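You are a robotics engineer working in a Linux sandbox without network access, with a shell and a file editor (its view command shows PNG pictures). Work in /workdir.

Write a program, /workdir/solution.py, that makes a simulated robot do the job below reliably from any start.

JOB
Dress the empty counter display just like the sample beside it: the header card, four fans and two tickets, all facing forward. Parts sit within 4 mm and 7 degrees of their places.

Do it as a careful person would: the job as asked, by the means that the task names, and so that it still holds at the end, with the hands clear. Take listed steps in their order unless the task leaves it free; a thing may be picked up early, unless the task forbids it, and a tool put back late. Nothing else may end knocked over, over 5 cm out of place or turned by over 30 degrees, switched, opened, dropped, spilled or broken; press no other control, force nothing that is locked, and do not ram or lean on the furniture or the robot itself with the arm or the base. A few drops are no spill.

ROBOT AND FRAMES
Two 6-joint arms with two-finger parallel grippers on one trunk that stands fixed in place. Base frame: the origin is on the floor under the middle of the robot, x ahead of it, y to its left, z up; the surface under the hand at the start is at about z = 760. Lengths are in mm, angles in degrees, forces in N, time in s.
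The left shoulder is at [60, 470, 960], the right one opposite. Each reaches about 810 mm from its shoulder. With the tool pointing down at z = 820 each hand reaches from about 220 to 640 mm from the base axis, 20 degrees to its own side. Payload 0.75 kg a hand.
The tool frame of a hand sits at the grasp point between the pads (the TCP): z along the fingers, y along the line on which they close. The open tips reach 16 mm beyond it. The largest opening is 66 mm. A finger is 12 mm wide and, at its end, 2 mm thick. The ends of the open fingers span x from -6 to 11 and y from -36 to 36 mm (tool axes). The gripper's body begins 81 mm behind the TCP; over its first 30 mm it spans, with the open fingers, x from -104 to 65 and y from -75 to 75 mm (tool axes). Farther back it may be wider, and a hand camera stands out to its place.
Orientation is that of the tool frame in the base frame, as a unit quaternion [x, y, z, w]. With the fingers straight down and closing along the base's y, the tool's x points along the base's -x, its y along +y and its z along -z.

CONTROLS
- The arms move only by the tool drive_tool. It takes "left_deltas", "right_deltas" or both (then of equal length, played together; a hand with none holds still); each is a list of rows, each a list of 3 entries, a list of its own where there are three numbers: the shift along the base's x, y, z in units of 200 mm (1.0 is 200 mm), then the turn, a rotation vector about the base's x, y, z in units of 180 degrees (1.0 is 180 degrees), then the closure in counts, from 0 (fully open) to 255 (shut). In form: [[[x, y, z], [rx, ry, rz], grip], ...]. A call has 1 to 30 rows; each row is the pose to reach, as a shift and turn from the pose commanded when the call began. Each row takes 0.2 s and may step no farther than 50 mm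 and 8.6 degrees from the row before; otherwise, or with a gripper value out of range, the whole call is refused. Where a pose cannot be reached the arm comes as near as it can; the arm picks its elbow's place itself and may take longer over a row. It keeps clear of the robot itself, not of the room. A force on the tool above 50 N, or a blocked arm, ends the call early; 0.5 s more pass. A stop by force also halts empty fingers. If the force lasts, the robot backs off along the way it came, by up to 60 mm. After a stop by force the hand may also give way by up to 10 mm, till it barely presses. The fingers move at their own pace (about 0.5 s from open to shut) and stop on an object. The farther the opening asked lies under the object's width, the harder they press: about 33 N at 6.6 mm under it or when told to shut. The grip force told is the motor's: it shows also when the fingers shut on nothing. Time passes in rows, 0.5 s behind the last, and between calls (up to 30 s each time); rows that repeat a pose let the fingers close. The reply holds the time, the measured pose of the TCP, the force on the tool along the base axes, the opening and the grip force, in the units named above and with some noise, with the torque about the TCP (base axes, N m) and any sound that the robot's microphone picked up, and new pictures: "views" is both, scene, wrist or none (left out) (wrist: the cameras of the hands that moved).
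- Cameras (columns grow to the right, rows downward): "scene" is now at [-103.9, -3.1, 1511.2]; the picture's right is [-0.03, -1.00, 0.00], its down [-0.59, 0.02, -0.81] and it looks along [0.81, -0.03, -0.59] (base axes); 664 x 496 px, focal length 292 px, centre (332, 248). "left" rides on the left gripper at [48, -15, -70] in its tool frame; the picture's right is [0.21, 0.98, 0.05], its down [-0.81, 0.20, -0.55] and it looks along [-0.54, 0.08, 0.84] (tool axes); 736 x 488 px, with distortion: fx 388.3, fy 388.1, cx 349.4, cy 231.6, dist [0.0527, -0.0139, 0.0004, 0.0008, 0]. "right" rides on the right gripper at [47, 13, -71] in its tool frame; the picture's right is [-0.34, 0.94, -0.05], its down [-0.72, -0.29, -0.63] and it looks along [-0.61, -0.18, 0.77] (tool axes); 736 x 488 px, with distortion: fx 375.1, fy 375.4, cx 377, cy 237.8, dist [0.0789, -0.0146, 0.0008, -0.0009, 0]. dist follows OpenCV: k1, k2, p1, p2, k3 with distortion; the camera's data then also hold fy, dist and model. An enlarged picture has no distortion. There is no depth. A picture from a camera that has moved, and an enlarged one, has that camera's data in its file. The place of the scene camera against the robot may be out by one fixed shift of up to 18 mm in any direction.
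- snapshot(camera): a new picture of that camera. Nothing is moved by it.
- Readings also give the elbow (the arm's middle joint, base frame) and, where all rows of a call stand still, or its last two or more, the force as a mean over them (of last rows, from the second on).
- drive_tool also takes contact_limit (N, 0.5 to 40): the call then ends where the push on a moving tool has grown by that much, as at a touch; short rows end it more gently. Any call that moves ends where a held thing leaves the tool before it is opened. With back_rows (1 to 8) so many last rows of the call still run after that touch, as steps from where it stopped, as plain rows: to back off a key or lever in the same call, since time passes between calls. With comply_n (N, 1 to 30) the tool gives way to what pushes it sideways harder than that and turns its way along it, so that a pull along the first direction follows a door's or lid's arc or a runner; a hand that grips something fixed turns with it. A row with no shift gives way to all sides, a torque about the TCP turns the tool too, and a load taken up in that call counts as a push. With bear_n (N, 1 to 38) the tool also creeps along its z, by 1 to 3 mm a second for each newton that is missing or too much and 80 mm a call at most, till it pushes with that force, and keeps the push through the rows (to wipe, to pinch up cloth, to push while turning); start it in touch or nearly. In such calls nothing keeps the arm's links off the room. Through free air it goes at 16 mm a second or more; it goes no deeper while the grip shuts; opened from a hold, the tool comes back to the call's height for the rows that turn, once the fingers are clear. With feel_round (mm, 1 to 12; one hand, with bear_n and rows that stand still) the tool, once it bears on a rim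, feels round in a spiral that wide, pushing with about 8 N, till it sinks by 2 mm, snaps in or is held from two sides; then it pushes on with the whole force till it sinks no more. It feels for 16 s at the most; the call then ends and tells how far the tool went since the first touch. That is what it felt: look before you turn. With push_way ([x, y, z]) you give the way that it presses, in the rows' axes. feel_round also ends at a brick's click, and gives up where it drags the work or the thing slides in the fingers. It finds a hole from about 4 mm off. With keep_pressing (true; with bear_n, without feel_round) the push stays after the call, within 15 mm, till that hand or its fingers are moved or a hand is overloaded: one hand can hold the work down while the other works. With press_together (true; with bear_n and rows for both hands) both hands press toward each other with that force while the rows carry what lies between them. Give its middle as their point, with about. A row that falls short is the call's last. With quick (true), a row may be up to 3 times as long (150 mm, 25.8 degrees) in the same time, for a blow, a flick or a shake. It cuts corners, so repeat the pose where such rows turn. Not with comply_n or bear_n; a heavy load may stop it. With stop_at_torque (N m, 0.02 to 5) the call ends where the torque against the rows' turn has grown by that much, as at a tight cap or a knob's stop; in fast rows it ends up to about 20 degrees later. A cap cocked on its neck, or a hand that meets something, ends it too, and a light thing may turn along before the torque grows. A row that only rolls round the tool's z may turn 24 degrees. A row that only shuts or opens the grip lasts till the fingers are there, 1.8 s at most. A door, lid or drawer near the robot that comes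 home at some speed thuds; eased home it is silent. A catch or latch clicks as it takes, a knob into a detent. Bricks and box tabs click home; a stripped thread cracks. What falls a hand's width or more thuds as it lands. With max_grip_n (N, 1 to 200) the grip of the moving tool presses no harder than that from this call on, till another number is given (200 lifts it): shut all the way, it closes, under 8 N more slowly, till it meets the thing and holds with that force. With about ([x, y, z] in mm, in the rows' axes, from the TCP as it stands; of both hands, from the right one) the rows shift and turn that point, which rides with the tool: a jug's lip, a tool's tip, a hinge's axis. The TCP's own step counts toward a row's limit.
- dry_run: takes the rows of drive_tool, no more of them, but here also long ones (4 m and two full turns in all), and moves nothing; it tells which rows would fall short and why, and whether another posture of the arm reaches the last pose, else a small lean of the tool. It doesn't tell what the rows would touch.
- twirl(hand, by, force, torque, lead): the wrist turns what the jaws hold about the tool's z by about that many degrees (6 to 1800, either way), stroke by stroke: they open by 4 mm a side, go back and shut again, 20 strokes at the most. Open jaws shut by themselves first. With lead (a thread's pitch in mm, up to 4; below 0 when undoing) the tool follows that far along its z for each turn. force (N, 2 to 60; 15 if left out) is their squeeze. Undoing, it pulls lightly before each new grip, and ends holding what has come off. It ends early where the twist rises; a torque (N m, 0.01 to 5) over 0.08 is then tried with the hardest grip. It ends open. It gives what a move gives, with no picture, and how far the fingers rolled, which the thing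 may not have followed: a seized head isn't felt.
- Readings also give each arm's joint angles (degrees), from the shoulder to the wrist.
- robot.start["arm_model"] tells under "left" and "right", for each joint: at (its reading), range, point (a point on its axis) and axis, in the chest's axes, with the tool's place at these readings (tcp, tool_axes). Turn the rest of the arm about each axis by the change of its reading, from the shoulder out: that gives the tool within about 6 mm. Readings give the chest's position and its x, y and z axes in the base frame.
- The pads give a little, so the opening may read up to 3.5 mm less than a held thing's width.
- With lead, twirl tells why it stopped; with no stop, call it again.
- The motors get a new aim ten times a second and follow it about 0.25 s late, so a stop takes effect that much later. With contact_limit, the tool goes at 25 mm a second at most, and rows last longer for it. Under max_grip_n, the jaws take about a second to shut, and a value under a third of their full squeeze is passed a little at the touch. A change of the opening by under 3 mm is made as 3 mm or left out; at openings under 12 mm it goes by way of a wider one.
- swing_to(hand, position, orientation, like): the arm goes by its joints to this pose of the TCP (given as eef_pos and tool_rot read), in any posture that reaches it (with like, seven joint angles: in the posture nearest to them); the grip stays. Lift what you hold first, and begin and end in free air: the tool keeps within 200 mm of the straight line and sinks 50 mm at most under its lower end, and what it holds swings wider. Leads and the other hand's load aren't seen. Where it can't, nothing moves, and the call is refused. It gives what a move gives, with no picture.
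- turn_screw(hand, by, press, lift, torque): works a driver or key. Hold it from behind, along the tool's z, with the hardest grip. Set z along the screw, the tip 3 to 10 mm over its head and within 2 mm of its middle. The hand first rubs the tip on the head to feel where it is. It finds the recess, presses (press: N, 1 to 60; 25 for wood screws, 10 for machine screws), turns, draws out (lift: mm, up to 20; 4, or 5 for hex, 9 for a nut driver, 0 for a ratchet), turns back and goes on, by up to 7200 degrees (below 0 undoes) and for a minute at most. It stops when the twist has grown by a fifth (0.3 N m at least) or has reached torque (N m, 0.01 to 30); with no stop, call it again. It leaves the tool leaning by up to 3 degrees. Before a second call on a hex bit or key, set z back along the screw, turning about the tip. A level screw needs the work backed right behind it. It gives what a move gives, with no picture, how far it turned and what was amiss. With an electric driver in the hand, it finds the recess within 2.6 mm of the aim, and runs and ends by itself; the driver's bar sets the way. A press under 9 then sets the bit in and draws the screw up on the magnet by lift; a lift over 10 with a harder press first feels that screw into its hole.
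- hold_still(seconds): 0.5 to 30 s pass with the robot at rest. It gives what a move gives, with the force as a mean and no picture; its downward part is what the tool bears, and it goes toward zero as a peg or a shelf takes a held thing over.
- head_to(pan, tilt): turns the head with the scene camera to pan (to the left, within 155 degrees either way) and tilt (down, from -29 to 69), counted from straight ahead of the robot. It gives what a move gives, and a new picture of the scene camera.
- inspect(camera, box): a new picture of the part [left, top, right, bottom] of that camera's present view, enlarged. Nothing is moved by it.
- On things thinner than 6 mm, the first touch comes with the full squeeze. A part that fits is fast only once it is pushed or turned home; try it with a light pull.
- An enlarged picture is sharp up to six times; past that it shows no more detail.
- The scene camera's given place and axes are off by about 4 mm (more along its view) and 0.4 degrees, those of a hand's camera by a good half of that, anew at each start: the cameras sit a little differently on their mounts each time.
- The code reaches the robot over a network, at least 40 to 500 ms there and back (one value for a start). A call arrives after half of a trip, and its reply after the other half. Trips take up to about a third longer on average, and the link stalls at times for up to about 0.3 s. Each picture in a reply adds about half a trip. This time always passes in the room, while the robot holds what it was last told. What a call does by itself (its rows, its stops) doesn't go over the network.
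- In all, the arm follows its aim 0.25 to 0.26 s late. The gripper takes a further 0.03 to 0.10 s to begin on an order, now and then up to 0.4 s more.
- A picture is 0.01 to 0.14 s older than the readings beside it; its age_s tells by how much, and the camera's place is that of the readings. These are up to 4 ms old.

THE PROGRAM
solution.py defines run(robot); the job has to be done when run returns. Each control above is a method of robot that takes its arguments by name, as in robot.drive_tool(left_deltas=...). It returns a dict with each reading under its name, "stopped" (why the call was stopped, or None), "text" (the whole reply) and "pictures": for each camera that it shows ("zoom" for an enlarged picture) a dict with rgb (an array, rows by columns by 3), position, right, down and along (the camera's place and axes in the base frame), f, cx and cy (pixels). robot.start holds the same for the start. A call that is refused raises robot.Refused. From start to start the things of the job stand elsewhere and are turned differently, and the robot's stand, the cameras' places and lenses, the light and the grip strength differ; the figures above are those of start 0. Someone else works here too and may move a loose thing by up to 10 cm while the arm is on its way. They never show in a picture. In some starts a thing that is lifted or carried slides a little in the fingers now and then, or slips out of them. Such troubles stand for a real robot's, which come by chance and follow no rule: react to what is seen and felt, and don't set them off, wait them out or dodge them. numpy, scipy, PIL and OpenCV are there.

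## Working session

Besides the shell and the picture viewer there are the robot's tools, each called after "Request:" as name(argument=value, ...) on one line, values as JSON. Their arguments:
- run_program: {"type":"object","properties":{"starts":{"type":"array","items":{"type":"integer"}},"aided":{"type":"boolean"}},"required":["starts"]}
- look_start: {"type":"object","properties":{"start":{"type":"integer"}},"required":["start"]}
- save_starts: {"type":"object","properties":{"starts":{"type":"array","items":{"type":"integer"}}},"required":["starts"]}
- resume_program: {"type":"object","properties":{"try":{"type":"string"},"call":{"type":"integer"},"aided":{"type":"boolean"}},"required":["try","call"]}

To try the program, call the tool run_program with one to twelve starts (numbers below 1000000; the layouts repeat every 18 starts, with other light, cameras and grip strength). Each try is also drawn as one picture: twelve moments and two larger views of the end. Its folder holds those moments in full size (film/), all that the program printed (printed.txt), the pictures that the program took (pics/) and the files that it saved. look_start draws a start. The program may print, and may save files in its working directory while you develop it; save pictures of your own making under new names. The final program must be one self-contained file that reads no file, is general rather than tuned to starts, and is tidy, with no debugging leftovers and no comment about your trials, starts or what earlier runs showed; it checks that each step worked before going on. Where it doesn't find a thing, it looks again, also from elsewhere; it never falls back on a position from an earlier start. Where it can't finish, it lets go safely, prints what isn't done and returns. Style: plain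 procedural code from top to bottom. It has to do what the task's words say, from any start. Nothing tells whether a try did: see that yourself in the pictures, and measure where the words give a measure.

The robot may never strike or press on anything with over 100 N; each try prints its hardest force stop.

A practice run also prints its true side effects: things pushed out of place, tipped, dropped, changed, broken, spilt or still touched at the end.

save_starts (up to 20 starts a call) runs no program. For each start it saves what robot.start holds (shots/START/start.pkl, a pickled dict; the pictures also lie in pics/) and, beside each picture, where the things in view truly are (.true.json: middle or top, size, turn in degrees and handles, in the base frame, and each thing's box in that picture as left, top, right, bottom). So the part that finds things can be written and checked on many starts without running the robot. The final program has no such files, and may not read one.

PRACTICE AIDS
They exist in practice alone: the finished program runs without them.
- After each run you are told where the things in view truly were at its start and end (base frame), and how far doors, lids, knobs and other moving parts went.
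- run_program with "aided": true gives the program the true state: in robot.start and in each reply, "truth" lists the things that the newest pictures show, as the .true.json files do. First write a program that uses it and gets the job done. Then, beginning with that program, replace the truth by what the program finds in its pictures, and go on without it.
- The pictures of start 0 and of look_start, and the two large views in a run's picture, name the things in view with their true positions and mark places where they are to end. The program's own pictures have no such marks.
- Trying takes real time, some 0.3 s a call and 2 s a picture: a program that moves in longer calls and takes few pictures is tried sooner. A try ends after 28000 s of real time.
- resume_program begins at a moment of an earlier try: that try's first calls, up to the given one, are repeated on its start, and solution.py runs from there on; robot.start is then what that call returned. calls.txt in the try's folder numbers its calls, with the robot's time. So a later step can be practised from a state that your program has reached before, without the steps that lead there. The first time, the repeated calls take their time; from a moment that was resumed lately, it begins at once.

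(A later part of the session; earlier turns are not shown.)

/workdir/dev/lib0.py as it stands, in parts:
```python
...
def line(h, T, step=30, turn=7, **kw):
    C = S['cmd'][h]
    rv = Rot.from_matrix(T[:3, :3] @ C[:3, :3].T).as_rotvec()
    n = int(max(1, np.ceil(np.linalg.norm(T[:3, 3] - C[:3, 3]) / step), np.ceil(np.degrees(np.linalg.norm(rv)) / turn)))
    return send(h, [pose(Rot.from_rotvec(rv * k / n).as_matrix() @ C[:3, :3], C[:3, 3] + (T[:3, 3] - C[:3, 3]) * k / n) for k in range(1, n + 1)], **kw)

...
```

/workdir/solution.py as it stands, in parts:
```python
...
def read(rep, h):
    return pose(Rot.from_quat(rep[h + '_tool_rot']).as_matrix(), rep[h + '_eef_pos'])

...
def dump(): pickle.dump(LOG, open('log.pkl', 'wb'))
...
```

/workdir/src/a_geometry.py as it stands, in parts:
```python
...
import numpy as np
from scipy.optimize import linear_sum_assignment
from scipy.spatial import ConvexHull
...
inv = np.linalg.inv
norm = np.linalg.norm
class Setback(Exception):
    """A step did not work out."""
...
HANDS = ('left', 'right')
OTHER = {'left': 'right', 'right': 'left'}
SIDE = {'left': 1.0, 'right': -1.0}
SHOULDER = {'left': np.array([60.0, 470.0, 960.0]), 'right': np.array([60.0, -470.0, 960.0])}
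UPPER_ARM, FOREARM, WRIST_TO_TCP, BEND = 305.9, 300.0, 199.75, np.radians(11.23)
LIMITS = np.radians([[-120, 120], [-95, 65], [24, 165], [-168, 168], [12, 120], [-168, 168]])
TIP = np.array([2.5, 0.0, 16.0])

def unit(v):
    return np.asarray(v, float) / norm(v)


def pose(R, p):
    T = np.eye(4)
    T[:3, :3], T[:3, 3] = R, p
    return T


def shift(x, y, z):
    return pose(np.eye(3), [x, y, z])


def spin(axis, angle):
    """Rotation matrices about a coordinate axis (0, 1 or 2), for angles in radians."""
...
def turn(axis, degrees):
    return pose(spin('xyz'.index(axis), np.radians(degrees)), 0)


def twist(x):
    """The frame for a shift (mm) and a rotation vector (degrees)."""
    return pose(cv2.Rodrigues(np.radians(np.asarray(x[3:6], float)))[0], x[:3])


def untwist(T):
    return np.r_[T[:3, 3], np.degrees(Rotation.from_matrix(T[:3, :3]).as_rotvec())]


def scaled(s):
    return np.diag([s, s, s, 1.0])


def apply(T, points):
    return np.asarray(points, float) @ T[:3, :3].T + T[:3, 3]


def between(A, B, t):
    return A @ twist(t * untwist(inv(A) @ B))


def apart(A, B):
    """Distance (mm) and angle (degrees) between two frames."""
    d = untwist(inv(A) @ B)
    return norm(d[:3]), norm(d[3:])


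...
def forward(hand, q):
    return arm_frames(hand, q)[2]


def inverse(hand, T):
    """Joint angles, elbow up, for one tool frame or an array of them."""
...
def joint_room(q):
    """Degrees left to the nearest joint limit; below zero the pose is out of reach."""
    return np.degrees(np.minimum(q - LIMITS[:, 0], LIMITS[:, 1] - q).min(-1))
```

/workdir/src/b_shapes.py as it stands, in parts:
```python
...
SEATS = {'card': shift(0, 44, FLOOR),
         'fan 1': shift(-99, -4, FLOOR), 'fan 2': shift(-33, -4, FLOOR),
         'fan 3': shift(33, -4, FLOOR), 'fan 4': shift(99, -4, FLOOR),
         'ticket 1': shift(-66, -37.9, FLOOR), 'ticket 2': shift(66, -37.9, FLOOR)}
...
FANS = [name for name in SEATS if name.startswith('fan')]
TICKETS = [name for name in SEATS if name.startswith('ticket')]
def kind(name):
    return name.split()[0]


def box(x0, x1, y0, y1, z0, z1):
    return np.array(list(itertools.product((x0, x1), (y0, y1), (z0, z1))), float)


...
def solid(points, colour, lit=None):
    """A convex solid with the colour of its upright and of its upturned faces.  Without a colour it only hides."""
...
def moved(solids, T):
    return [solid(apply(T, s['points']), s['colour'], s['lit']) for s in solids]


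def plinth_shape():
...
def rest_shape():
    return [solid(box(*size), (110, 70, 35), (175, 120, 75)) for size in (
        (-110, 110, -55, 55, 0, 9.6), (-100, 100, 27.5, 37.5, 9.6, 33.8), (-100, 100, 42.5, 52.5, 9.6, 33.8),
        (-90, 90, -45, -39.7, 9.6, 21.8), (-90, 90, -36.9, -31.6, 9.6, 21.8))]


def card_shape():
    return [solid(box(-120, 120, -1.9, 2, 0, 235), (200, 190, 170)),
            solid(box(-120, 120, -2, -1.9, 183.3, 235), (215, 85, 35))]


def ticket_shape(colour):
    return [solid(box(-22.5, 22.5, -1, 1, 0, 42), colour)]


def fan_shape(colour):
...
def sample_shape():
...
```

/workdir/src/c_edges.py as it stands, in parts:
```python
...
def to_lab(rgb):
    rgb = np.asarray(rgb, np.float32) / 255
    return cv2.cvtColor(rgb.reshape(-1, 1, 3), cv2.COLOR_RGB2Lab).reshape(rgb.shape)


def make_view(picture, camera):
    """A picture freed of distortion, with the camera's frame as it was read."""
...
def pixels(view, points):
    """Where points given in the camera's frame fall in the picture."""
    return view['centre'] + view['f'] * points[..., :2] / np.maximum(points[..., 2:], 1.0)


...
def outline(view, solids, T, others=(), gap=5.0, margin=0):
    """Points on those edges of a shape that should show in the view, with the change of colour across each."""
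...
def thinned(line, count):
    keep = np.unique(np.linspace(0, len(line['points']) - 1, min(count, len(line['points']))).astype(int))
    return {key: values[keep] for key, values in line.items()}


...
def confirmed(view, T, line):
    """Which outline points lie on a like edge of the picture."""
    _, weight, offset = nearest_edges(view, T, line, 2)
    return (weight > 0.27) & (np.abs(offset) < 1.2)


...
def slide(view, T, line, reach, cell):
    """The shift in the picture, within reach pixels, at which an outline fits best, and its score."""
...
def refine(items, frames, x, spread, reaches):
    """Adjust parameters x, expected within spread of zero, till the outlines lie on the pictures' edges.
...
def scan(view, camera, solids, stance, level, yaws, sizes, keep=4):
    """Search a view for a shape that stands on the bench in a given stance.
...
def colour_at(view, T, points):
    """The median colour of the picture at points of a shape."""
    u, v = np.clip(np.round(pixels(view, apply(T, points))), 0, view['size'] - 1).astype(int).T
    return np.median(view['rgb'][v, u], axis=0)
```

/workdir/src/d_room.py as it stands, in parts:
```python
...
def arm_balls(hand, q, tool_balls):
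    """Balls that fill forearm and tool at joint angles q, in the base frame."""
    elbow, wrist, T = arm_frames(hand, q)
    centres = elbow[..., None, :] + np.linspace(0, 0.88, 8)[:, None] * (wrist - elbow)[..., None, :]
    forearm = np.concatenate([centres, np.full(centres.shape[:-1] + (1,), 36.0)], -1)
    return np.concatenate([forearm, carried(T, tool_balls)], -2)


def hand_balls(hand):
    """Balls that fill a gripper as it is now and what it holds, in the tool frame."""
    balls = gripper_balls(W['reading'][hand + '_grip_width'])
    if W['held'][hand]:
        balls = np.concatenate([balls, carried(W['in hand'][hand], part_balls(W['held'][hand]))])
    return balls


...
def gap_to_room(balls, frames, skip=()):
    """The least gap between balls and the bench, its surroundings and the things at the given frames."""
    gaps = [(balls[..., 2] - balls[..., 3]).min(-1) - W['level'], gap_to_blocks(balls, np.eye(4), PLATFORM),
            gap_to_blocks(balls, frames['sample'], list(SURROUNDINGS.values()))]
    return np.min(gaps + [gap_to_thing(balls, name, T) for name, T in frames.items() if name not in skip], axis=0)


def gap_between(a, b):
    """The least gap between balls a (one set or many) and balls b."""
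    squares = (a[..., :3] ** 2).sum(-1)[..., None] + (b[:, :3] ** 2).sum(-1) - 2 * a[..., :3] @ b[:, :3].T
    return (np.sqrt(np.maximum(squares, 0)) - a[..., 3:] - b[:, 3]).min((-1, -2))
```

```bash
cd /workdir && python3 - <<'E'
import pickle,glob,re
seen=set()
for f in sorted(glob.glob('runs/00*/log.pkl')):
    for r in pickle.load(open(f,'rb')):
        for l in r['text'].split('\n'):
            if not re.match(r'(clock|left_|right_|chest|head pan)',l):
                k=re.sub(r'[-\d.]+','#',l)[:70]
                if k not in seen: seen.add(k); print(f,r.get('stopped'),'|',l[:400])
r=pickle.load(open('runs/007_start2/log.pkl','rb'))
print({k:v for k,v in r[0].items() if k not in('pictures','text','truth','cmd')})
print({k:v for k,v in r[0]['pictures']['left'].items() if k!='rgb'})
E
```

```text
runs/004_start1/log.pkl None | left joints allow a turn about the tool's z of: [200.0, -140.0]
runs/004_start1/log.pkl None | right joints allow a turn about the tool's z of: [120.0, -220.0]
runs/004_start1/log.pkl None | 5.98 times; it has an f, cx and cy of its own
runs/004_start1/log.pkl None | taken
runs/004_start1/log.pkl None | left hand out of reach, approached as far as the arm can: row 8 (row 8: the arm would meet the robot's body; short by 20.0 mm and 0.0 degrees)
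runs/007_start2/log.pkl None | right hand out of reach, approached as far as the arm can: row 2 (row 2: joint 6 at its end (1 is at the shoulder); short by 26.0 mm and 0.0 degrees)
runs/008_start2/log.pkl stopped in row 1 (left hand): the force on the tool changed by as much as was asked; the commanded pose now lies on the row's line, as far along as the tool got | stopped in row 1 (left hand): the force on the tool changed by as much as was asked; the commanded pose now lies on the row's line, as far along as the tool got
{'stopped': None, 'clock': 0.0, 'left_eef_pos': [289.8, 15.2, 1056.2], 'left_tool_rot': [0.0, 1.0, 0.007, -0.003], 'left_ft_force': [0.6, 0.7, 0.0], 'left_wrist_torque': [-0.01, -0.03, 0.01], 'left_grip_width': 65.9, 'left_gripper_force': 0.0, 'left_joint angles': [63.2, 36.6, 0.0, 35.8, 0.0, 108.5, 63.1], 'left_elbow': [162.2, 268.0, 1165.1], 'right_eef_pos': [319.5, -413.2, 1102.4], 'right_tool_rot': [0.0, 1.0, -0.001, -0.005], 'right_ft_force': [-0.7, -0.4, -0.8], 'right_wrist_torque': [0.02, -0.02, 0.02], 'right_grip_width': 65.9, 'right_gripper_force': 0.2, 'right_joint angles': [12.3, -16.8, 0.0, 99.6, 0.0, 97.8, 12.3], 'right_elbow': [31.0, -476.0, 1264.0], 'chest position': [0.1, -0.1, 959.9], 'chest axes': [[1.0, 0.0, 0.0], [0.0, 1.0, 0.0], [0.0, 0.0, 1.0]], 'head pan, tilt': [-5.1, 44.3], 'arm_model': {'left': {'at': [63.2, 36.6, 0.01, 35.83, -0.03, 108.47, 63.13], 'range': [[-175.0, 175.0], [-104.0, 70.0], [0.0, 0.0], [2.0, 178.0], [-175.0, 175.0], [-105.0, 126.0], [-175.0, 175.0]], 'point': [[60.0, 470.0, -48.0], [60.0, 470.0, 0.0], [60.0, 470.0, 0.0], [162.2, 267.7, 205.3], [248.2, 97.5, 265.7], [291.1, 12.4, 295.9], [290.4, 13.9, 191.2]], 'axis': [[0.0, 0.0, -1.0], [0.8926, 0.4508, 0.0], [0.0, 0.0, 0.0], [0.8926, 0.4508, 0.0], [-0.4298, 0.851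, -0.3018], [0.8925, 0.451, 0.0005], [0.0067, -0.0143, 0.9999]], 'slides': [False, False, False, False, False, False, False], 'tcp': [289.9, 15.2, 96.2], 'tool_axes': [[-1.0, 0.0002, 0.0059], [0.0003, 0.9999, 0.0143], [-0.0059, 0.0143, -0.9999]]}, 'right': {'at': [12.35, -16.82, 0.0, 99.6, 0.02, 97.83, 12.31], 'range': [[-175.0, 175.0], [-104.0, 70.0], [0.0, 0.0], [2.0, 178.0], [-175.0, 175.0], [-105.0, 126.0], [-175.0, 175.0]], 'point': [[60.0, -470.0, -48.1], [60.0, -470.0, 0.0], [60.0, -470.0, 0.0], [30.9, -476.4, 304.4], [224.7, -433.9, 329.5], [321.6, -412.7, 342.1], [320.5, -412.9, 237.4]], 'axis': [[0.0, 0.0, 1.0], [-0.2138, 0.9769, 0.0], [0.0, 0.0, 0.0], [-0.2138, 0.9769, 0.0], [0.9691, 0.2121, 0.1257], [-0.2139, 0.9769, 0.0004], [-0.0106, -0.002, -0.9999]], 'slides': [False, False, False, False, False, False, False], 'tcp': [319.6, -413.1, 142.4], 'tool_axes': [[-1.0, 0.0001, 0.0098], [0.0001, 1.0, -0.002], [-0.0098, -0.002, -1.0]]}}, 'tag': 'start'}
{'position': array([ 236.6,   -5.4, 1131.2]), 'right': array([-0.3182,  0.9474, -0.0343]), 'down': array([0.7903, 0.2851, 0.5423]), 'along': array([ 0.5236,  0.1455, -0.8395]), 'f': 389.8, 'cx': 368.7, 'cy': 239.8, 'fy': 388.8, 'dist': array([ 0.0729, -0.022 , -0.0002,  0.0023,  0.    ]), 'model': 'radial', 'age_s': 0.035}
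```

```bash
cd /workdir && sed -i 's/\[-168, 168\], \[12, 120\], \[-168, 168\]/[-166, 166], [12, 120], [-166, 166]/' src/a_geometry.py && sed -i 's/^from scipy.optimize import linear_sum_assignment/from scipy.sparse.csgraph import dijkstra/' src/a_geometry.py && sed -i 's/^TIP = np.array(\[2.5, 0.0, 16.0\])/TIP, PINCH = np.array([2.5, 0.0, 16.0]), np.array([2.5, 0.0, 12.0])/' src/a_geometry.py && cat > src/e_motion.py <<'E'
# ---------------------------------------------------------------- moving the arms

PARK = {hand: np.radians([SIDE[hand] * 30, -45, 110, 0, 100, 0]) for hand in HANDS}
PLAY = np.radians([0.2, 1.2, 0.5, 0.3, 0.3, 0.3])
WIDE_OPEN = 66.0


def joints(hand):
    """The arm's true joint angles: its readings with the calibration and the latest correction by sight."""
    return W['q'][hand] + W['offset'][hand] + W['trim'][hand]


def tool(hand):
    return forward(hand, joints(hand))


def tool_as_read(hand):
    return pose(Rotation.from_quat(W['reading'][hand + '_tool_rot']).as_matrix(), W['reading'][hand + '_eef_pos'])


def note(reply):
    W['reading'] = reply
    for hand in HANDS:
        W['q'][hand] = inverse(hand, tool_as_read(hand))
        if W['held'][hand]:
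            W['frames'][W['held'][hand]] = tool(hand) @ W['in hand'][hand]


def drive(hand, aims, pace=35.0, **options):
    """Send the motors' aim through a list of joint angles, by at most pace mm a row."""
    steps = [W['aim'][hand]]
    for aim in aims:
        way = forward(hand, np.linspace(steps[-1], aim, 9))
        distance, angle = 8 * np.max([apart(A, B) for A, B in zip(way, way[1:])], axis=0)
        count = int(max(distance / pace, angle / 7.5, np.degrees(np.abs(aim - steps[-1]).max()) / 9)) + 1
        steps += list(np.linspace(steps[-1], aim, count + 1)[1:])
    for first in range(1, len(steps), 30):
        start = forward(hand, W['aim'][hand])
        rows = [[((T[:3, 3] - start[:3, 3]) / 200).tolist(), (untwist(T @ inv(start))[3:] / 180).tolist(), W['grip'][hand]]
                for T in forward(hand, steps[first:first + 30])]
        reply = W['robot'].drive_tool(**{hand + '_deltas': rows}, **options)
        note(reply)
        W['aim'][hand] = steps[first:first + 30][-1]
        if reply['stopped'] or 'out of reach' in reply['text']:
            W['aim'][hand] = W['q'][hand]
            log('STOP', reply['stopped'], [l for l in reply['text'].split('\n') if 'out of reach' in l])  #D
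            raise Setback(reply['stopped'] or f'the {hand} arm fell short')


def follow(hand, path, pace=35.0):
    """Move through true joint angles.

    A joint only moves once its aim leads it by enough to beat friction and weight.  That lead is kept for
    each joint and direction, added to the aim and learnt anew from where the joint comes to rest.
    """
    wanted = np.array([joints(hand), *path]) - W['offset'][hand] - W['trim'][hand]
    lead, aims = W['lead'][hand], []
    for before, after in zip(wanted, wanted[1:]):
        side = (after > before).astype(int), np.arange(6)
        if not aims:
            aims.append(before + lead[side])
        aims.append(after + lead[side])
    drive(hand, aims + aims[-1:], pace)
    missed = np.clip(wanted[-1] - W['q'][hand], -0.02, 0.02)
    if np.abs(wanted[-1] - wanted[0]).max() > np.radians(3):
        lead += missed
    else:
        lead[side] += missed
        width = np.clip(lead[1] - lead[0], 0.3 * PLAY, 4 * PLAY)
        lead[1 - side[0], side[1]] = lead[side] + np.where(side[0], -width, width)


def glide(hand, T, pace=20.0):
    """Move the tool along a straight line."""
    start = tool(hand)
    distance, angle = apart(start, T)
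    shares = np.linspace(0, 1, int(max(distance / 15, angle / 5)) + 2)[1:]
    path = inverse(hand, np.array([between(start, T, t) for t in shares]))
    if joint_room(path).min() < -4:
        raise Setback(f'the {hand} arm cannot reach that far')
    follow(hand, path, pace)


def settle(hand, T, within=1.0, tries=4):
    """Move the tool to a frame, and correct till it is there."""
    for _ in range(tries):
        distance, angle = apart(tool(hand), T)
        if distance < within and angle < within / 2:
            break
        glide(hand, T)


def standing():
    """The frames of the things that no hand holds."""
    return {name: T for name, T in W['frames'].items() if name not in W['held'].values()}


def route(hand, goal, margin):
    """Joint angles through which the arm gets to a goal, keeping a margin from all else."""
    start, own, frames = joints(hand), hand_balls(hand), standing()
    other = arm_balls(OTHER[hand], joints(OTHER[hand]), hand_balls(OTHER[hand]))

    def gap(q):
        balls = arm_balls(hand, q, own)
        return np.minimum(gap_to_room(balls, frames), gap_between(balls, other))

    ends = np.array([start, goal])
    end_gaps, end_tools = gap(ends), forward(hand, ends)

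    def clear(q):
        away = norm(forward(hand, q)[:, None, :3, 3] - end_tools[:, :3, 3], axis=2)
        return gap(q) >= np.minimum((end_gaps - 3 + 0.15 * away).min(1), margin)

    random = np.random.default_rng(0)
    nodes = [inverse(hand, shift(0, 0, up) @ T @ shift(0, 0, -back))
             for T in end_tools for up, back in ((0, 50), (0, 120), (60, 0), (130, 0), (60, 50), (130, 80))]
    nodes += [PARK[hand]] + [start + t * (goal - start) + np.radians(random.normal([0, -20, 0, 0, 0, 0], [20, 20, 20, 30, 20, 30]))
                             for t in random.random(90)]
    nodes = np.array(nodes)
    nodes = np.concatenate([ends, nodes[(joint_room(nodes) > 0) & clear(nodes)]])
    lengths = norm((nodes[:, None] - nodes) * [1, 1, 1, 0.6, 0.6, 0.5], axis=2) + 0.3
    checked = np.zeros(lengths.shape, bool)
    for _ in range(400):
        after = dijkstra(lengths, indices=1, return_predecessors=True)[1]
        if after[0] < 0:
            break
        chain = [0]
        while chain[-1] != 1:
            chain.append(after[chain[-1]])
        for i, j in zip(chain, chain[1:]):
            if not checked[i, j] and not clear(np.linspace(nodes[i], nodes[j], int(lengths[i, j] * 30))).all():
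                lengths[i, j] = lengths[j, i] = 0
                break
            checked[i, j] = True
        else:
            return nodes[chain[1:]]
    raise Setback(f'the {hand} arm finds no free way')


def travel(hand, goal, margin=25.0):
    """Move through free air to true joint angles."""
    for q in route(hand, goal, margin):
        follow(hand, [q])
    W['trim'][hand] = np.zeros(6)
    note(W['reading'])


def park(hand):
    if np.abs(joints(hand) - PARK[hand]).max() > np.radians(12):
        travel(hand, PARK[hand])


def set_opening(hand, opening, **options):
    """Open or shut the fingers; returns the opening reached."""
    W['grip'][hand] = int(round(255 * (1 - min(opening, WIDE_OPEN) / WIDE_OPEN)))
    drive(hand, [W['aim'][hand]] * 2, **options)
    return W['reading'][hand + '_grip_width']


def clear_the_view():
    """Lift both hands and draw them back, before anything is known of the bench."""
    for hand in HANDS:
        T = tool(hand)
        T[2, 3] = max(T[2, 3], 1100)
        while joint_room(inverse(hand, T)) < 0 and norm((T[:3, 3] - SHOULDER[hand])[:2]) > 200:
            T[:2, 3] += 5 * unit((SHOULDER[hand] - T[:3, 3])[:2])
        follow(hand, [inverse(hand, T)])
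        follow(hand, [PARK[hand]])
        T = forward(hand, W['aim'][hand])
        note(W['robot'].swing_to(hand=hand, position=T[:3, 3].tolist(),
                                 orientation=Rotation.from_matrix(T[:3, :3]).as_quat().tolist()))


E
cat dev/e5.py | head -40; cat dev/t3.py | head -60
```

```text
def run(robot):
    init(robot); np.set_printoptions(precision=2,suppress=True,linewidth=160)
    P=things(robot.start,'display plinth')[0]
    for h in SIDE:
        C=S['cmd'][h].copy(); C[2,3]=max(C[2,3],1080)
        line(h,C)
        r=jmove(h, np.radians([SIDE[h]*10,-45,110,0,100,0]))
    h='left'
    T=tool([430,50,980],[.5,-.3,-.7],[1,1,0])
    jmove(h,T); send(h,[T],tag='b')
    r=note('b',robot.swing_to(hand=h,position=T[:3,3].tolist(),orientation=Rot.from_matrix(T[:3,:3]).as_quat().tolist())); print(r['text'][-300:])
    send(h,[T],tag='b')
    q=min(ik(h,T),key=lambda a:np.abs(a-joints(S['rep'],h)).sum())
    for j in range(6):
        for d in [3,0,-.2,-.4,-.6,-3,0,.2,.4,.6,0]:
            send(h,[fk(h,q+np.radians(d)*np.eye(6)[j])],tag='b')
    W=pose(rz(np.radians(P['yaw'])),[*P['centre'][:2],P['foot_top_z'][0]])
    T=W@tool([-96,-4,130],[0.2,0.1,-1],[0,1,0]); U=T.copy(); U[2,3]=1050
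    send(h,[S['cmd'][h]],grip=255)
    jmove(h,W@tool([-96,-4,280],[0.6,0.4,-1],[0,1,0])); line(h,T)
    for dz in (0,0,50,0,0,36,0):
        T[2,3]-=dz
        C=S['cmd'][h].copy(); C[:3,3]+=T[:3,3]-read(S['rep'],h)[:3,3]; line(h,C)
    for k in range(7):
        C=S['cmd'][h].copy(); C[0,3]-=8; r=line(h,C,tag='pull'); print(r['left_eef_pos'],np.round(C[:3,3],1),r['left_ft_force'])
    C=S['cmd'][h].copy(); C[2,3]+=80; r=line(h,C)
    dump()
exec(open('lib0.py').read()); exec(open('vis0.py').read())
np.set_printoptions(precision=2,suppress=True,linewidth=160)
M=plinth_model()
out={}; ims=[]
for st in (1,2,11):
    L=pickle.load(open(f'../runs/006_start{st}/log.pkl','rb'))
    P=[things(r,'display plinth')[0] for r in L if r['tag']=='head'][0]
    W=pose(rz(np.radians(P['yaw'])),[*P['centre'][:2],P['foot_top_z'][0]])@scaled(P['size'][0]/280)
    for r in L:
        if r['tag'] not in('plinth','viewleft','viewright'): continue
        h=r['tag'][4:] if r['tag']!='plinth' else 'zoom'
        v=make_view(r['pictures'][h]); t0=time.time()
        T0=inv(v['T'])@W; c=T0[:3,3]; best=None
        pts=outline(v,M,T0,margin=60)
        for roll in range(-12,13,3):
          for k in (0.95,1,1.05):
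            R=Rot.from_rotvec(unit(c)*np.radians(roll)).as_matrix()
            T=pose(R,c*(k-1))@T0
            d,sc=slide(v,T,pts,70)
            if best is None or sc>best[0]:
                u=unit(np.r_[(pixels(v,c)+d-v['c'])/v['f'],1])
                best=(sc,pose(Rot.from_rotvec(np.cross(unit(c),u)).as_matrix(),[0,0,0])@T)
        T=best[1]
        for rr in ((5,4,3,3),(3,2,2,1.5)):
            pts=outline(v,M,T)
            x,C=refine([(v,pts)],lambda x:[T@twist(x)],np.zeros(6),[20,20,20,5,5,5],rr); T=T@twist(x)
        E=inv(v['T'])@W@inv(T); s=support(v,T,pts)
        out.setdefault(st,[]).append(dict(h=h,T=T,W=W,sup=s,C=C,rep={k:a for k,a in r.items() if k!='pictures'},pic=r['pictures'][h],Tc=v['T']))
        if len(out[st])%12==1 and st<3: ims.append(draw(v,[(T,pts)]))
        if len(out[st])%4==1: print(st,h,'%.2f %.2f'%(best[0],s),len(pts['P']),untwist(E),'%.1fs'%(time.time()-t0))
pickle.dump(out,open('cal.pkl','wb')); show(ims[:4])
```

```bash
cd /workdir && cat >> src/b_shapes.py <<'E'
def gripper_shape(opening):
    fingers = [[[x, k * y, z] for xs, ys, z in (((-5, 10), (-0.5, 3), 17), ((-19, 37), (0, 27), -81))
                for x in xs for y in np.add(ys, opening / 2)] for k in (1, -1)]
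    body = [box(-27, 37, -77, 77, -114, -79), box(-106, -30, -24, 24, -137, -79), box(38, 62, -24, 24, -84, -60),
            box(-35, 35, -38, 38, -230, -110)]
    return [solid(points, None) for points in fingers + body]


E
cat > src/f_sight.py <<'E'
# ---------------------------------------------------------------- measuring things and arms by sight

WOBBLE = {'plinth': 0.03, 'rest': 0.03, 'sample': 0.03, 'fan': 1.0, 'card': 1.5, 'ticket': 3.0}


def middle(name):
    """The middle of a thing, in its own frame."""
    blocks = np.reshape(BLOCKS[kind(name)], (-1, 3, 2))
    return (blocks.min((0, 2)) + blocks.max((0, 2))) / 2 * W['size']


def corners(name, T):
    return apply(T @ scaled(W['size']), np.concatenate([box(*block) for block in BLOCKS[kind(name)]]))


def seat(name, plinth=None):
    """The frame in which a part is to end."""
    return (W['frames']['plinth'] if plinth is None else plinth) @ shift(*SEATS[name][:3, 3] * W['size'])


def hand_view(hand):
    view = make_view(W['robot'].snapshot(camera=hand)['pictures'][hand], hand)
    W['q'][hand] = view['q'] = inverse(hand, view['read'] @ inv(W['on tool'][hand]))
    view['trim'] = W['trim'][hand]
    return view


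def scene_view(points, border=25):
    """An enlarged picture from the scene camera that takes in the points and a border (mm) round them."""
    wide = W['wide view']
    ahead = apply(inv(camera_frame(wide)), points)
    uv = pixels(wide, ahead)
    span = np.ptp(uv, axis=0) + 2 * border * wide['f'] / ahead[:, 2].min()
    half = wide['size'] / 2 * np.clip((span / wide['size']).max(), 1 / 6, 0.9)
    centre = np.clip((uv.min(0) + uv.max(0)) / 2, half, wide['size'] - half)
    area = [int(v) for v in np.r_[centre - half, centre + half]]
    return make_view(W['robot'].inspect(camera='scene', box=area)['pictures']['zoom'], 'scene')


def camera_frame(view, turned=0.0, mount=0.0):
    """Where a view's camera truly was; turned and mount are trial changes to the arm's joints and the mount."""
    camera = view['camera']
    on_mount = twist(W['mount'][camera] + mount)
    if camera == 'scene':
        return view['read'] @ on_mount
    return forward(camera, view['q'] + W['offset'][camera] + view['trim'] + turned) @ W['on tool'][camera] @ on_mount


def in_view(view, name):
    return inv(camera_frame(view)) @ W['frames'][name] @ scaled(W['size'])


def outlines(view, names, margin=0):
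    """The outlines of the named things, as far as other things and the hands leave them in sight."""
    bodies = {name: (W['shapes'][name], in_view(view, name)) for name in W['frames']}
    for hand in HANDS:
        T = inv(W['on tool'][hand] @ twist(W['mount'][hand])) if hand == view['camera'] else inv(camera_frame(view)) @ tool(hand)
        bodies[hand] = (gripper_shape(W['reading'][hand + '_grip_width']), T)
    lines = {name: outline(view, *bodies[name], [body for key, body in bodies.items() if key != name], margin=margin)
             for name in names}
    return {name: line for name, line in lines.items() if len(line['points']) >= 6}


def align(view, names, reach, rolls=(0,), nearer=(0,)):
    """Set a hand view's trim roughly: by the turn of the camera that best brings the things onto the picture."""
    camera = camera_frame(view)
    lines = [(in_view(view, name), thinned(line, 150)) for name, line in outlines(view, names, reach / 2).items()]
    if not lines:
        return
    line = {'points': np.concatenate([apply(T, line['points']) for T, line in lines]),
            'directions': np.concatenate([line['directions'] @ T[:3, :3].T for T, line in lines]),
            'steps': np.concatenate([line['steps'] for _, line in lines])}
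    best = np.eye(4)
    for share, cell in ((1, 4), (0.4, 2)):
        trials = [turn('z', roll * share) @ shift(0, 0, -d * share) @ best for roll in rolls for d in nearer]
        (offset, _), best = max(((slide(view, T, line, reach * share, cell), T) for T in trials), key=lambda t: t[0][1])
        best = twist(np.degrees([0, 0, 0, -offset[1], offset[0], 0]) / (1.15 * view['f'])) @ best
    hand = view['camera']
    q = view['q'] + W['offset'][hand]
    view['trim'] = inverse(hand, camera @ inv(best) @ inv(camera) @ forward(hand, q + view['trim'])) - q


def adjust(views, doubt, rounds, calibrating=False):
    """Fit the frames of things to the views, and with them each hand view's trim.

    doubt gives for each thing how far (mm) it may be from where it is thought to be.  When calibrating,
    the joints' offsets, the cameras' mounts, the things' size and the bench's level are fitted too.
    Returns for each view and thing which points of its outline are confirmed.
    """
    holder = {name: hand for hand, name in W['held'].items()}
    spreads = {('trim', i): [0.3 if view['camera'] in HANDS else 0] * 6 for i, view in enumerate(views)}
    for name, d in doubt.items():
        wobble, angle = WOBBLE[kind(name)], np.degrees(d / max(norm(middle(name)), 60))
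        spreads[name] = [d, min(d, 1), d, min(angle, 3), angle, min(angle, 3)] if name in holder else [
            d, d, 0.1 + wobble / 2, wobble, wobble, angle]
    known = 1.0 if calibrating else 0.0
    spreads.update({('offset', hand): [5 * known] * 6 for hand in HANDS})
    spreads.update({('mount', hand): [2.5 * known] * 3 + [0.25 * known] * 3 for hand in HANDS})
    spreads.update({('mount', 'scene'): [10 * known] * 3 + [0.4 * known] * 3, 'bench': [3 * known, 10 * known]})
    spread = np.concatenate(list(spreads.values()))
    free, cuts = spread > 0, np.cumsum([len(s) for s in spreads.values()])[:-1]
    was, in_hand = dict(W['frames']), dict(W['in hand'])
    size, level, offset, mount = W['size'], W['level'], dict(W['offset']), dict(W['mount'])

    def take_on(x):
        everything = np.zeros(len(spread))
        everything[free] = x
        value = dict(zip(spreads, np.split(everything, cuts)))
        W['size'], W['level'] = size + value['bench'][0] / 100, level + value['bench'][1]
        W['offset'] = {hand: offset[hand] + np.radians(value['offset', hand]) for hand in HANDS}
        W['mount'] = {camera: mount[camera] + value['mount', camera] for camera in mount}
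        for i, view in enumerate(views):
            if view['camera'] in HANDS:
                W['trim'][view['camera']] = view['trim'] = np.radians(value['trim', i])
        for name in doubt:
            if name in holder:
                hand = holder[name]
                W['in hand'][hand] = shift(*PINCH) @ twist(value[name]) @ shift(*-PINCH) @ in_hand[hand]
                W['frames'][name] = tool(hand) @ W['in hand'][hand]
            else:
                pivot = shift(*apply(was[name], middle(name) * (kind(name) == 'fan')))
                W['frames'][name] = shift(0, 0, W['level'] - level) @ pivot @ twist(value[name]) @ inv(pivot) @ was[name]

    def frames(x):
        take_on(x)
        cameras = [inv(camera_frame(view)) for view in views]
        things = {name: W['frames'][name] @ scaled(W['size']) for name in doubt}
        return [cameras[i] @ things[name] for i, name in lines]

    x = np.zeros(len(spread))
    x[:6 * len(views)] = np.degrees([view.get('trim', np.zeros(6)) for view in views]).ravel()
    x = x[free]
    for reaches in rounds:
        take_on(x)
        lines = {(i, name): line for i, view in enumerate(views) for name, line in outlines(view, doubt).items()}
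        if not lines:
            return {}
        x, W['cov'] = refine([(views[i], line) for (i, _), line in lines.items()], frames, x, spread[free], reaches)
    seen = {(i, name): confirmed(views[i], T, line) for ((i, name), line), T in zip(lines.items(), frames(x))}
    snapshot_fit(views, lines)  #D
    return seen


def share_seen(seen, key):
    """The share of confirmed outline points, for a thing's name or a view's number."""
    points = [ok for pair, ok in seen.items() if key in pair]
    return np.concatenate(points).mean() if points else 0.0


E
cat > src/g_survey.py <<'E'
# ---------------------------------------------------------------- finding the things

ON_ITS_SIDE = shift(0, 0, 24.7) @ turn('y', 86.8) @ shift(0, 0, -86.7)
ON_ITS_BACK = shift(0, 0, 23.5) @ turn('x', -81.5) @ shift(0, 0, -78)
FAN_STANCES = [stance @ turn('z', half) for stance in (ON_ITS_SIDE, ON_ITS_BACK) for half in (0, 180)]
FACING_US = range(-140, -39, 4)


def part_colour(view, name, T):
    """The colour that a fan or ticket at frame T shows in a view."""
    if kind(name) == 'ticket':
        points = [(x, -1, z) for x in range(-18, 19, 4) for z in (37, 39)] + [(x, -1, z) for x in (-20, 20) for z in (22, 27, 32)]
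    else:
        points = [(x, y, z) for x in (-8, 0, 8) for y, z in ((0, 100), (0, 106), (15, 140), (15, 150), (8, 145))]
    return colour_at(view, inv(camera_frame(view)) @ T @ scaled(W['size']), points)


def likeness(a, b):
    """1 for two colours of the same hue, falling toward 0."""
    one, two = (complex(*to_lab(colour)[1:]) for colour in (a, b))
    return np.exp(-(np.angle(one * two.conjugate()) / 0.7) ** 2) * min(2 * abs(one) / (abs(two) + 1), 1)


def bench_views():
    return [scene_view([(470, y + dy, W['level'] + 40) for dy in (-320, 320)]) for y in (-290, 110, 510)]


def candidates(name, views, stances=1):
    """Where a thing may be, likeliest first, as (score, frame, size)."""
    found = []
    for view in views:
        camera = camera_frame(view)
        if kind(name) == 'fan':
            found += [(score * share * likeness(part_colour(view, name, T), W['colours'][name]), T, size)
                      for stance in FAN_STANCES[:stances]
                      for score, share, T, size in scan(view, camera, W['shapes'][name], stance, W['level'], range(0, 360, 8), [W['size']])]
        else:
            shape = W['shapes'][name] + (moved(card_shape(), shift(0, 40, 10)) if name == 'rest' and 'card' not in W['done'] else [])
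            sizes = [W['size']] if 'plinth' in W['frames'] else [0.94, 1.0, 1.06]
            found += [(score * share, T, size)
                      for score, share, T, size in scan(view, camera, shape, np.eye(4), W['level'], FACING_US, sizes)]
    return sorted(found, key=lambda f: -f[0])


def find(name, views, stances=1):
    """Find a thing in the views and make sure of it in a close view of its own, which is returned."""
    tried = []
    for _, T, _ in candidates(name, views, stances):
        if len(tried) == 3:
            break
        if any(apart(T, other)[0] < 60 for other in tried):
            continue
        tried.append(T)
        view = scene_view(corners(name, T), 60)
        score, T, size = candidates(name, [view], stances)[0]
        log('find', name, round(score, 2), T[:3, 3], round(size, 3))  #D
        if score > 0.2:
            if 'plinth' not in W['frames']:
                W['size'] = size
            W['frames'][name] = T
            return view
    raise Setback(f'the {name} is not to be seen')


def find_on_rest(name, view):
    """Find the card or a ticket in its slot in the rest."""
    best = 0.0, None
    for x in range(-12, 13, 6) if name == 'card' else range(-72, 73, 6):
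        W['frames'][name] = W['frames']['rest'] @ shift(*np.array([x, 40 if name == 'card' else -38.3, 9.6]) * W['size'])
        like = 1.0 if name == 'card' else likeness(part_colour(view, name, W['frames'][name]), W['colours'][name])
        for line in outlines(view, [name]).values():
            best = max(best, (like * slide(view, in_view(view, name), line, 4, 2)[1], W['frames'][name]), key=lambda b: b[0])
    log('on rest', name, round(best[0], 2))  #D
    del W['frames'][name]
    if best[0] < 0.2:
        raise Setback(f'the {name} is not on the rest')
    W['frames'][name] = best[1]


def survey():
    """Find all things with the scene camera, and read from the sample which colour belongs where."""
    views = bench_views()
    close = {name: find(name, views) for name in ('plinth', 'sample', 'rest')}
    for name in FANS + TICKETS:
        W['colours'][name] = part_colour(close['sample'], name, seat(name, W['frames']['sample']))
        W['shapes'][name] = fan_shape(W['colours'][name] / 1.2) if name in FANS else ticket_shape(W['colours'][name])
    close.update({name: find(name, views) for name in FANS})
    for name in ['card'] + TICKETS:
        find_on_rest(name, close['rest'])
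    return list(close.values())


def aimed_at(hand, point, direction, distance, roll):
    """The tool frame from which a hand's camera looks along a direction, with a point above the fingers in its picture."""
    z = unit(direction)
    x = unit(np.cross(z, [0, 0, 1]))
    camera = pose(np.column_stack([x, np.cross(z, x), z]), point - distance * z) @ turn('z', roll) @ turn('x', -12)
    return camera @ inv(W['on tool'][hand])


def calibration_postures(hand, count=6):
    """Postures well clear of everything, as unlike as can be, that each show a thing to the hand's camera."""
    random, postures = np.random.default_rng(1), []
    for name in ['plinth', 'plinth', 'sample' if hand == 'left' else 'rest'] * 300:
        point = apply(W['frames'][name], [0, -40, 30])
        direction = spin(2, random.uniform(-0.7, 0.7)) @ unit((point - SHOULDER[hand]) * [1, 0.6, 0]) - [0, 0, random.uniform(0.7, 3)]
        postures.append(inverse(hand, aimed_at(hand, point, direction, random.uniform(240, 380), random.uniform(-75, 75))))
    postures = np.array([q for q in postures if joint_room(q) > 12 and q[2] > 0.9 and np.abs(q[[3, 5]]).max() < 2])
    postures = postures[gap_to_room(arm_balls(hand, postures, hand_balls(hand)), W['frames']) > 60]
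    chosen = [postures[norm(postures - postures.mean(0), axis=1).argmin()]]
    while len(chosen) < count:
        chosen.append(postures[norm((postures[:, None] - chosen) * [2, 2, 2, 1, 1.5, 1], axis=2).min(1).argmax()])
    return chosen[:1] + sorted(chosen[1:], key=lambda q: q[3] + q[5])


def calibrate(scene_views):
    """Find the offsets of the arms' joints and of the cameras' mounts from views of the things on the bench."""
    views = []
    for hand in HANDS:
        for q in calibration_postures(hand):
            travel(hand, q, 50)
            views.append(hand_view(hand))
        travel(hand, PARK[hand], 50)
    keep('cal', (views, scene_views))  #D
    fit_calibration(views, scene_views)


def fit_calibration(views, scene_views):
    for view in views:
        align(view, W['frames'], 80, range(-12, 13, 3), (-24, -8, 8, 24))
    seen = adjust(views + scene_views, {name: 15 for name in W['frames']}, [(8, 6, 5, 4), (4, 3, 3), (2, 2, 2)], True)
    log('cal', [round(share_seen(seen, i), 2) for i in range(len(views + scene_views))])  #D
    W['trim'] = {hand: np.zeros(6) for hand in HANDS}


def wake(robot):
    W.clear()
    W.update({'robot': robot, 'size': 1.0, 'level': 760.0, 'frames': {}, 'colours': {}, 'done': [], 'q': {},
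              'shapes': {'plinth': plinth_shape(), 'rest': rest_shape(), 'sample': sample_shape(), 'card': card_shape()},
              'mount': {camera: np.zeros(6) for camera in HANDS + ('scene',)}})
    for key, value in (('offset', np.zeros(6)), ('trim', np.zeros(6)), ('held', None), ('in hand', None), ('grip', 0)):
        W[key] = dict.fromkeys(HANDS, value)
    note(robot.start)
    W['aim'] = dict(W['q'])
    W['lead'] = {hand: np.array([-PLAY, PLAY]) for hand in HANDS}
    W['on tool'] = {hand: inv(tool_as_read(hand)) @ make_view(robot.start['pictures'][hand], hand)['read'] for hand in HANDS}


def turn_head(pan, tilt):
    W['wide view'] = make_view(W['robot'].head_to(pan=pan, tilt=tilt)['pictures']['scene'], 'scene')


E
cat > dev/z_debug.py <<'E'
import pickle, time, os, traceback
np.set_printoptions(precision=2, suppress=True, linewidth=200)
DBG = {'t0': time.time(), 'n': 0, 'log': [], 'save': True}
def log(*a):
    DBG['log'].append('%4.0f %4.0f %4.0f #%d ' % (time.time() - DBG['t0'], time.process_time(), W['reading']['clock'], DBG['n']) + ' '.join(str(x) for x in a).replace('np.float64', '').replace('np.float32', ''))
    if DBG['save']: open('dbg.txt', 'a').write(DBG['log'][-1] + '\n')
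    else: print(DBG['log'][-1])
def slim(o):
    if isinstance(o, dict): return {k: slim(v) for k, v in o.items() if k not in ('robot', 'lab', 'shapes', 'pictures') and not (isinstance(k, tuple) and k[0] == 'field')}
    if isinstance(o, (list, tuple)): return [slim(v) for v in o]
    return o
def keep(tag, data):
    if DBG['save']: pickle.dump((slim(W), slim(data)), open('k%03d_%s.pkl' % (DBG['n'], tag), 'wb'))
def draw_fit(view, items):
    im = view['rgb'].copy()
    for T, line in items:
        for p, good in zip(pixels(view, apply(T, line['points'])), confirmed(view, T, line)):
            cv2.circle(im, tuple(int(v) for v in np.clip(np.round(p * 16), -1e6, 1e6)), 12, (0, 90, 255) if good else (255, 0, 255), -1, cv2.LINE_AA, 4)
    return im
def snapshot_fit(views, lines):
    ims = [draw_fit(v, [(in_view(v, n), l) for (j, n), l in lines.items() if j == i]) for i, v in enumerate(views)]
    DBG['ims'] = ims
    if DBG['save']:
        for i, im in enumerate(ims): cv2.imwrite('fit%03d_%d.jpg' % (DBG['n'], i), im[:, :, ::-1], [1, 92])
    DBG['n'] += 1
E
cat > build.py <<'E'
import sys,glob,re
# build.py [final | extra files...]
final=sys.argv[1:]==['final']
s=''.join(open(f).read() for f in sorted(glob.glob('/workdir/src/*.py')))
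if final: s=''.join(l for l in s.splitlines(True) if not l.rstrip().endswith('#D')).rstrip()+'\n'
else: s+=''.join(open(f).read() for f in ['/workdir/dev/z_debug.py']+sys.argv[1:])
open('/workdir/solution.py','w').write(s); compile(s,'solution.py','exec'); print(len(s.splitlines()),'lines')
E
cat > dev/e7.py <<'E'
def run(robot):
    wake(robot); clear_the_view(); turn_head(5,48); log('parked')
    v=survey(); log('surveyed',W['colours'])
    calibrate(v); log('done',W['size'],W['level'],W['mount'],{h:np.degrees(o) for h,o in W['offset'].items()})
    for n,T in W['frames'].items(): log(n,apply(T,middle(n)))
E
python3 build.py dev/e7.py
```

```text
1063 lines
```

Request:
run_program(starts=[1,9,5], aided=true)

```text
start 1: the program crashed; ended at 30 s after 15 calls; force stops 0; side effects: none; picture: runs/012_start1/film.png
truly, at the start (base frame, mm): display plinth middle [469.0, 183.0, 772.0], turned -67.0 degrees; header card middle [582.0, -82.0, 879.0], turned -86.0 degrees; display fan middle [430.0, -140.0, 777.0], turned -85.0 degrees; display fan middle [331.0, 47.0, 777.0], turned -68.0 degrees; display fan middle [279.0, 482.0, 777.0], turned -66.0 degrees; display fan middle [307.0, 268.0, 777.0], turned -87.0 degrees; shelf ticket middle [507.0, -136.0, 783.0], turned -86.0 degrees; shelf ticket middle [501.0, -37.0, 783.0], turned -86.0 degrees; card rest middle [542.0, -84.0, 769.0], turned -86.0 degrees; trim strip middle [658.0, 236.0, 767.0], turned 125.0 degrees; trim strip middle [662.0, 307.0, 766.0], turned 135.0 degrees; trim strip middle [653.0, 373.0, 767.0], turned 90.0 degrees; trim strip middle [626.0, 429.0, 770.0], turned 133.0 degrees; trim strip middle [682.0, 186.0, 769.0], turned 120.0 degrees; trim strip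 middle [687.0, 276.0, 763.0], turned 132.0 degrees; trim strip middle [682.0, 357.0, 770.0], turned 96.0 degrees
truly, at the end (base frame, mm): display plinth middle [469.0, 183.0, 772.0], turned -67.0 degrees; header card middle [582.0, -82.0, 879.0], turned -86.0 degrees; display fan middle [430.0, -140.0, 777.0], turned -85.0 degrees; display fan middle [331.0, 47.0, 777.0], turned -68.0 degrees; display fan middle [279.0, 482.0, 777.0], turned -66.0 degrees; display fan middle [307.0, 268.0, 777.0], turned -87.0 degrees; shelf ticket middle [507.0, -136.0, 783.0], turned -86.0 degrees; shelf ticket middle [501.0, -37.0, 783.0], turned -86.0 degrees; carton flap middle [320.0, 701.0, 971.0], turned to 125.0 degrees (shut 0.0, open 150.0); carton flap middle [314.0, 856.0, 971.0], turned to 125.0 degrees (shut 0.0, open 150.0); fan carton middle [347.0, 745.0, 847.0], turned 147.0 degrees
truly, parts that move: carton flap turns from 0 (shut) to 150 (open) degrees: 125 at the start, 125 to 125 on the way, 125 at the end; carton flap turns from 0 (shut) to 150 (open) degrees: 125 at the start, 125 to 125 on the way, 125 at the end
Traceback (most recent call last):
  File "solution.py", line 1061, in run
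    v=survey(); log('surveyed',W['colours'])
  File "solution.py", line 964, in survey
    close = {name: find(name, views) for name in ('plinth', 'sample', 'rest')}
                   ~~~~^^^^^^^^^^^^^
  File "solution.py", line 943, in find
    raise Setback(f'the {name} is not to be seen')
<run_path>.Setback: the rest is not to be seen

start 9: the program crashed; ended at 37 s after 15 calls; force stops 0; side effects: none; picture: runs/012_start9/film.png
truly, at the start (base frame, mm): display plinth middle [612.0, -38.0, 790.0], turned -90.0 degrees; header card middle [667.0, -331.0, 905.0], turned -90.0 degrees; display fan middle [468.0, 79.0, 796.0], turned 84.0 degrees; display fan middle [488.0, -147.0, 796.0], turned -86.0 degrees; display fan middle [498.0, 283.0, 796.0], turned -94.0 degrees; display fan middle [501.0, -367.0, 796.0], turned 104.0 degrees; shelf ticket middle [584.0, -384.0, 802.0], turned -90.0 degrees; shelf ticket middle [584.0, -278.0, 802.0], turned -90.0 degrees; card rest middle [624.0, -331.0, 787.0], turned -90.0 degrees
truly, at the end (base frame, mm): display plinth middle [612.0, -38.0, 790.0], turned -90.0 degrees; header card middle [667.0, -331.0, 905.0], turned -90.0 degrees; display fan middle [468.0, 79.0, 796.0], turned 84.0 degrees; display fan middle [488.0, -147.0, 796.0], turned -86.0 degrees; display fan middle [498.0, 283.0, 796.0], turned -94.0 degrees; display fan middle [501.0, -367.0, 796.0], turned 104.0 degrees; shelf ticket middle [584.0, -384.0, 802.0], turned -90.0 degrees; shelf ticket middle [584.0, -278.0, 802.0], turned -90.0 degrees
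Traceback (most recent call last):
  File "solution.py", line 1061, in run
    v=survey(); log('surveyed',W['colours'])
  File "solution.py", line 964, in survey
    close = {name: find(name, views) for name in ('plinth', 'sample', 'rest')}
                   ~~~~^^^^^^^^^^^^^
  File "solution.py", line 943, in find
    raise Setback(f'the {name} is not to be seen')
<run_path>.Setback: the rest is not to be seen

start 5: the program crashed; ended at 36 s after 15 calls; force stops 0; side effects: none; picture: runs/012_start5/film.png
truly, at the start (base frame, mm): display plinth middle [587.0, 196.0, 784.0], turned -72.0 degrees; header card middle [629.0, -92.0, 886.0], turned -80.0 degrees; display fan middle [437.0, 12.0, 789.0], turned -87.0 degrees; display fan middle [464.0, 253.0, 789.0], turned -83.0 degrees; display fan middle [453.0, -187.0, 789.0], turned -84.0 degrees; display fan middle [440.0, 462.0, 789.0], turned -81.0 degrees; shelf ticket middle [564.0, -152.0, 795.0], turned -80.0 degrees; shelf ticket middle [547.0, -59.0, 795.0], turned -80.0 degrees; card rest middle [591.0, -99.0, 781.0], turned -80.0 degrees
truly, at the end (base frame, mm): display plinth middle [587.0, 196.0, 784.0], turned -72.0 degrees; header card middle [629.0, -92.0, 886.0], turned -80.0 degrees; display fan middle [437.0, 12.0, 789.0], turned -87.0 degrees; display fan middle [464.0, 253.0, 789.0], turned -83.0 degrees; display fan middle [453.0, -187.0, 789.0], turned -84.0 degrees; display fan middle [440.0, 462.0, 789.0], turned -81.0 degrees; shelf ticket middle [564.0, -152.0, 795.0], turned -80.0 degrees; shelf ticket middle [547.0, -59.0, 795.0], turned -80.0 degrees; carton flap middle [451.0, 738.0, 984.0], turned to 125.0 degrees (shut 0.0, open 150.0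); carton flap middle [508.0, 809.0, 984.0], turned to 125.0 degrees (shut 0.0, open 150.0)
truly, parts that move: carton flap turns from 0 (shut) to 150 (open) degrees: 125 at the start, 125 to 125 on the way, 125 at the end; carton flap turns from 0 (shut) to 150 (open) degrees: 125 at the start, 125 to 125 on the way, 125 at the end; carton flap turns from 0 (shut) to 150 (open) degrees: 125 at the start, 125 to 125 on the way, 125 at the end
Traceback (most recent call last):
  File "solution.py", line 1061, in run
    v=survey(); log('surveyed',W['colours'])
  File "solution.py", line 964, in survey
    close = {name: find(name, views) for name in ('plinth', 'sample', 'rest')}
                   ~~~~^^^^^^^^^^^^^
  File "solution.py", line 943, in find
    raise Setback(f'the {name} is not to be seen')
<run_path>.Setback: the rest is not to be seen
```

```bash
cd /workdir && cat runs/012_start*/dbg.txt; wc -l src/*.py; ls runs/012_start1/pics | grep png | tr '\n' ' '
```

```text
  10    0   14 #0 parked
  21    7   14 #0 find plinth 0.7 [479.25 184.25 760.  ] 1.012
  31   13   14 #0 find sample 0.43 [427.98 556.64 760.  ] 1.011
  35   14   14 #0 find rest 0.11 [553.3  -89.14 760.  ] 1.015
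  36   14   14 #0 find rest 0.09 [553.32 -89.19 760.  ] 1.015
  37   15   14 #0 find rest 0.01 [377.66 537.66 760.  ] 1.012
  11    0   16 #0 parked
  23    7   16 #0 find plinth 0.6 [610.94 208.84 760.  ] 0.982
  34   13   16 #0 find sample 0.36 [596.98 514.31 760.  ] 0.986
  37   14   16 #0 find rest 0.09 [612.43 -95.39 760.  ] 0.976
  38   15   16 #0 find rest 0.0 [494.95 519.1  760.  ] 0.982
  40   15   16 #0 find rest 0.0 [408.81 320.68 760.  ] 0.981
  12    0   17 #0 parked
  25    7   17 #0 find plinth 0.7 [645.92 -35.58 760.  ] 1.101
  35   13   17 #0 find sample 0.4 [681.9  332.98 760.  ] 1.1
  38   14   17 #0 find rest 0.09 [ 658.57 -339.23  760.  ] 1.101
  40   15   17 #0 find rest 0.01 [664.08 -39.35 760.  ] 1.108
  41   15   17 #0 find rest 0.02 [664.29 -15.53 760.  ] 1.107
  125 src/a_geometry.py
  119 src/b_shapes.py
  222 src/c_edges.py
   93 src/d_room.py
  173 src/e_motion.py
  149 src/f_sight.py
  152 src/g_survey.py
 1033 total
000_left.png 000_right.png 000_scene.png 009_scene.png 010_zoom.png 011_zoom.png 012_zoom.png 013_zoom.png 014_zoom.png 016_zoom.png 017_zoom.png 018_zoom.png 
```

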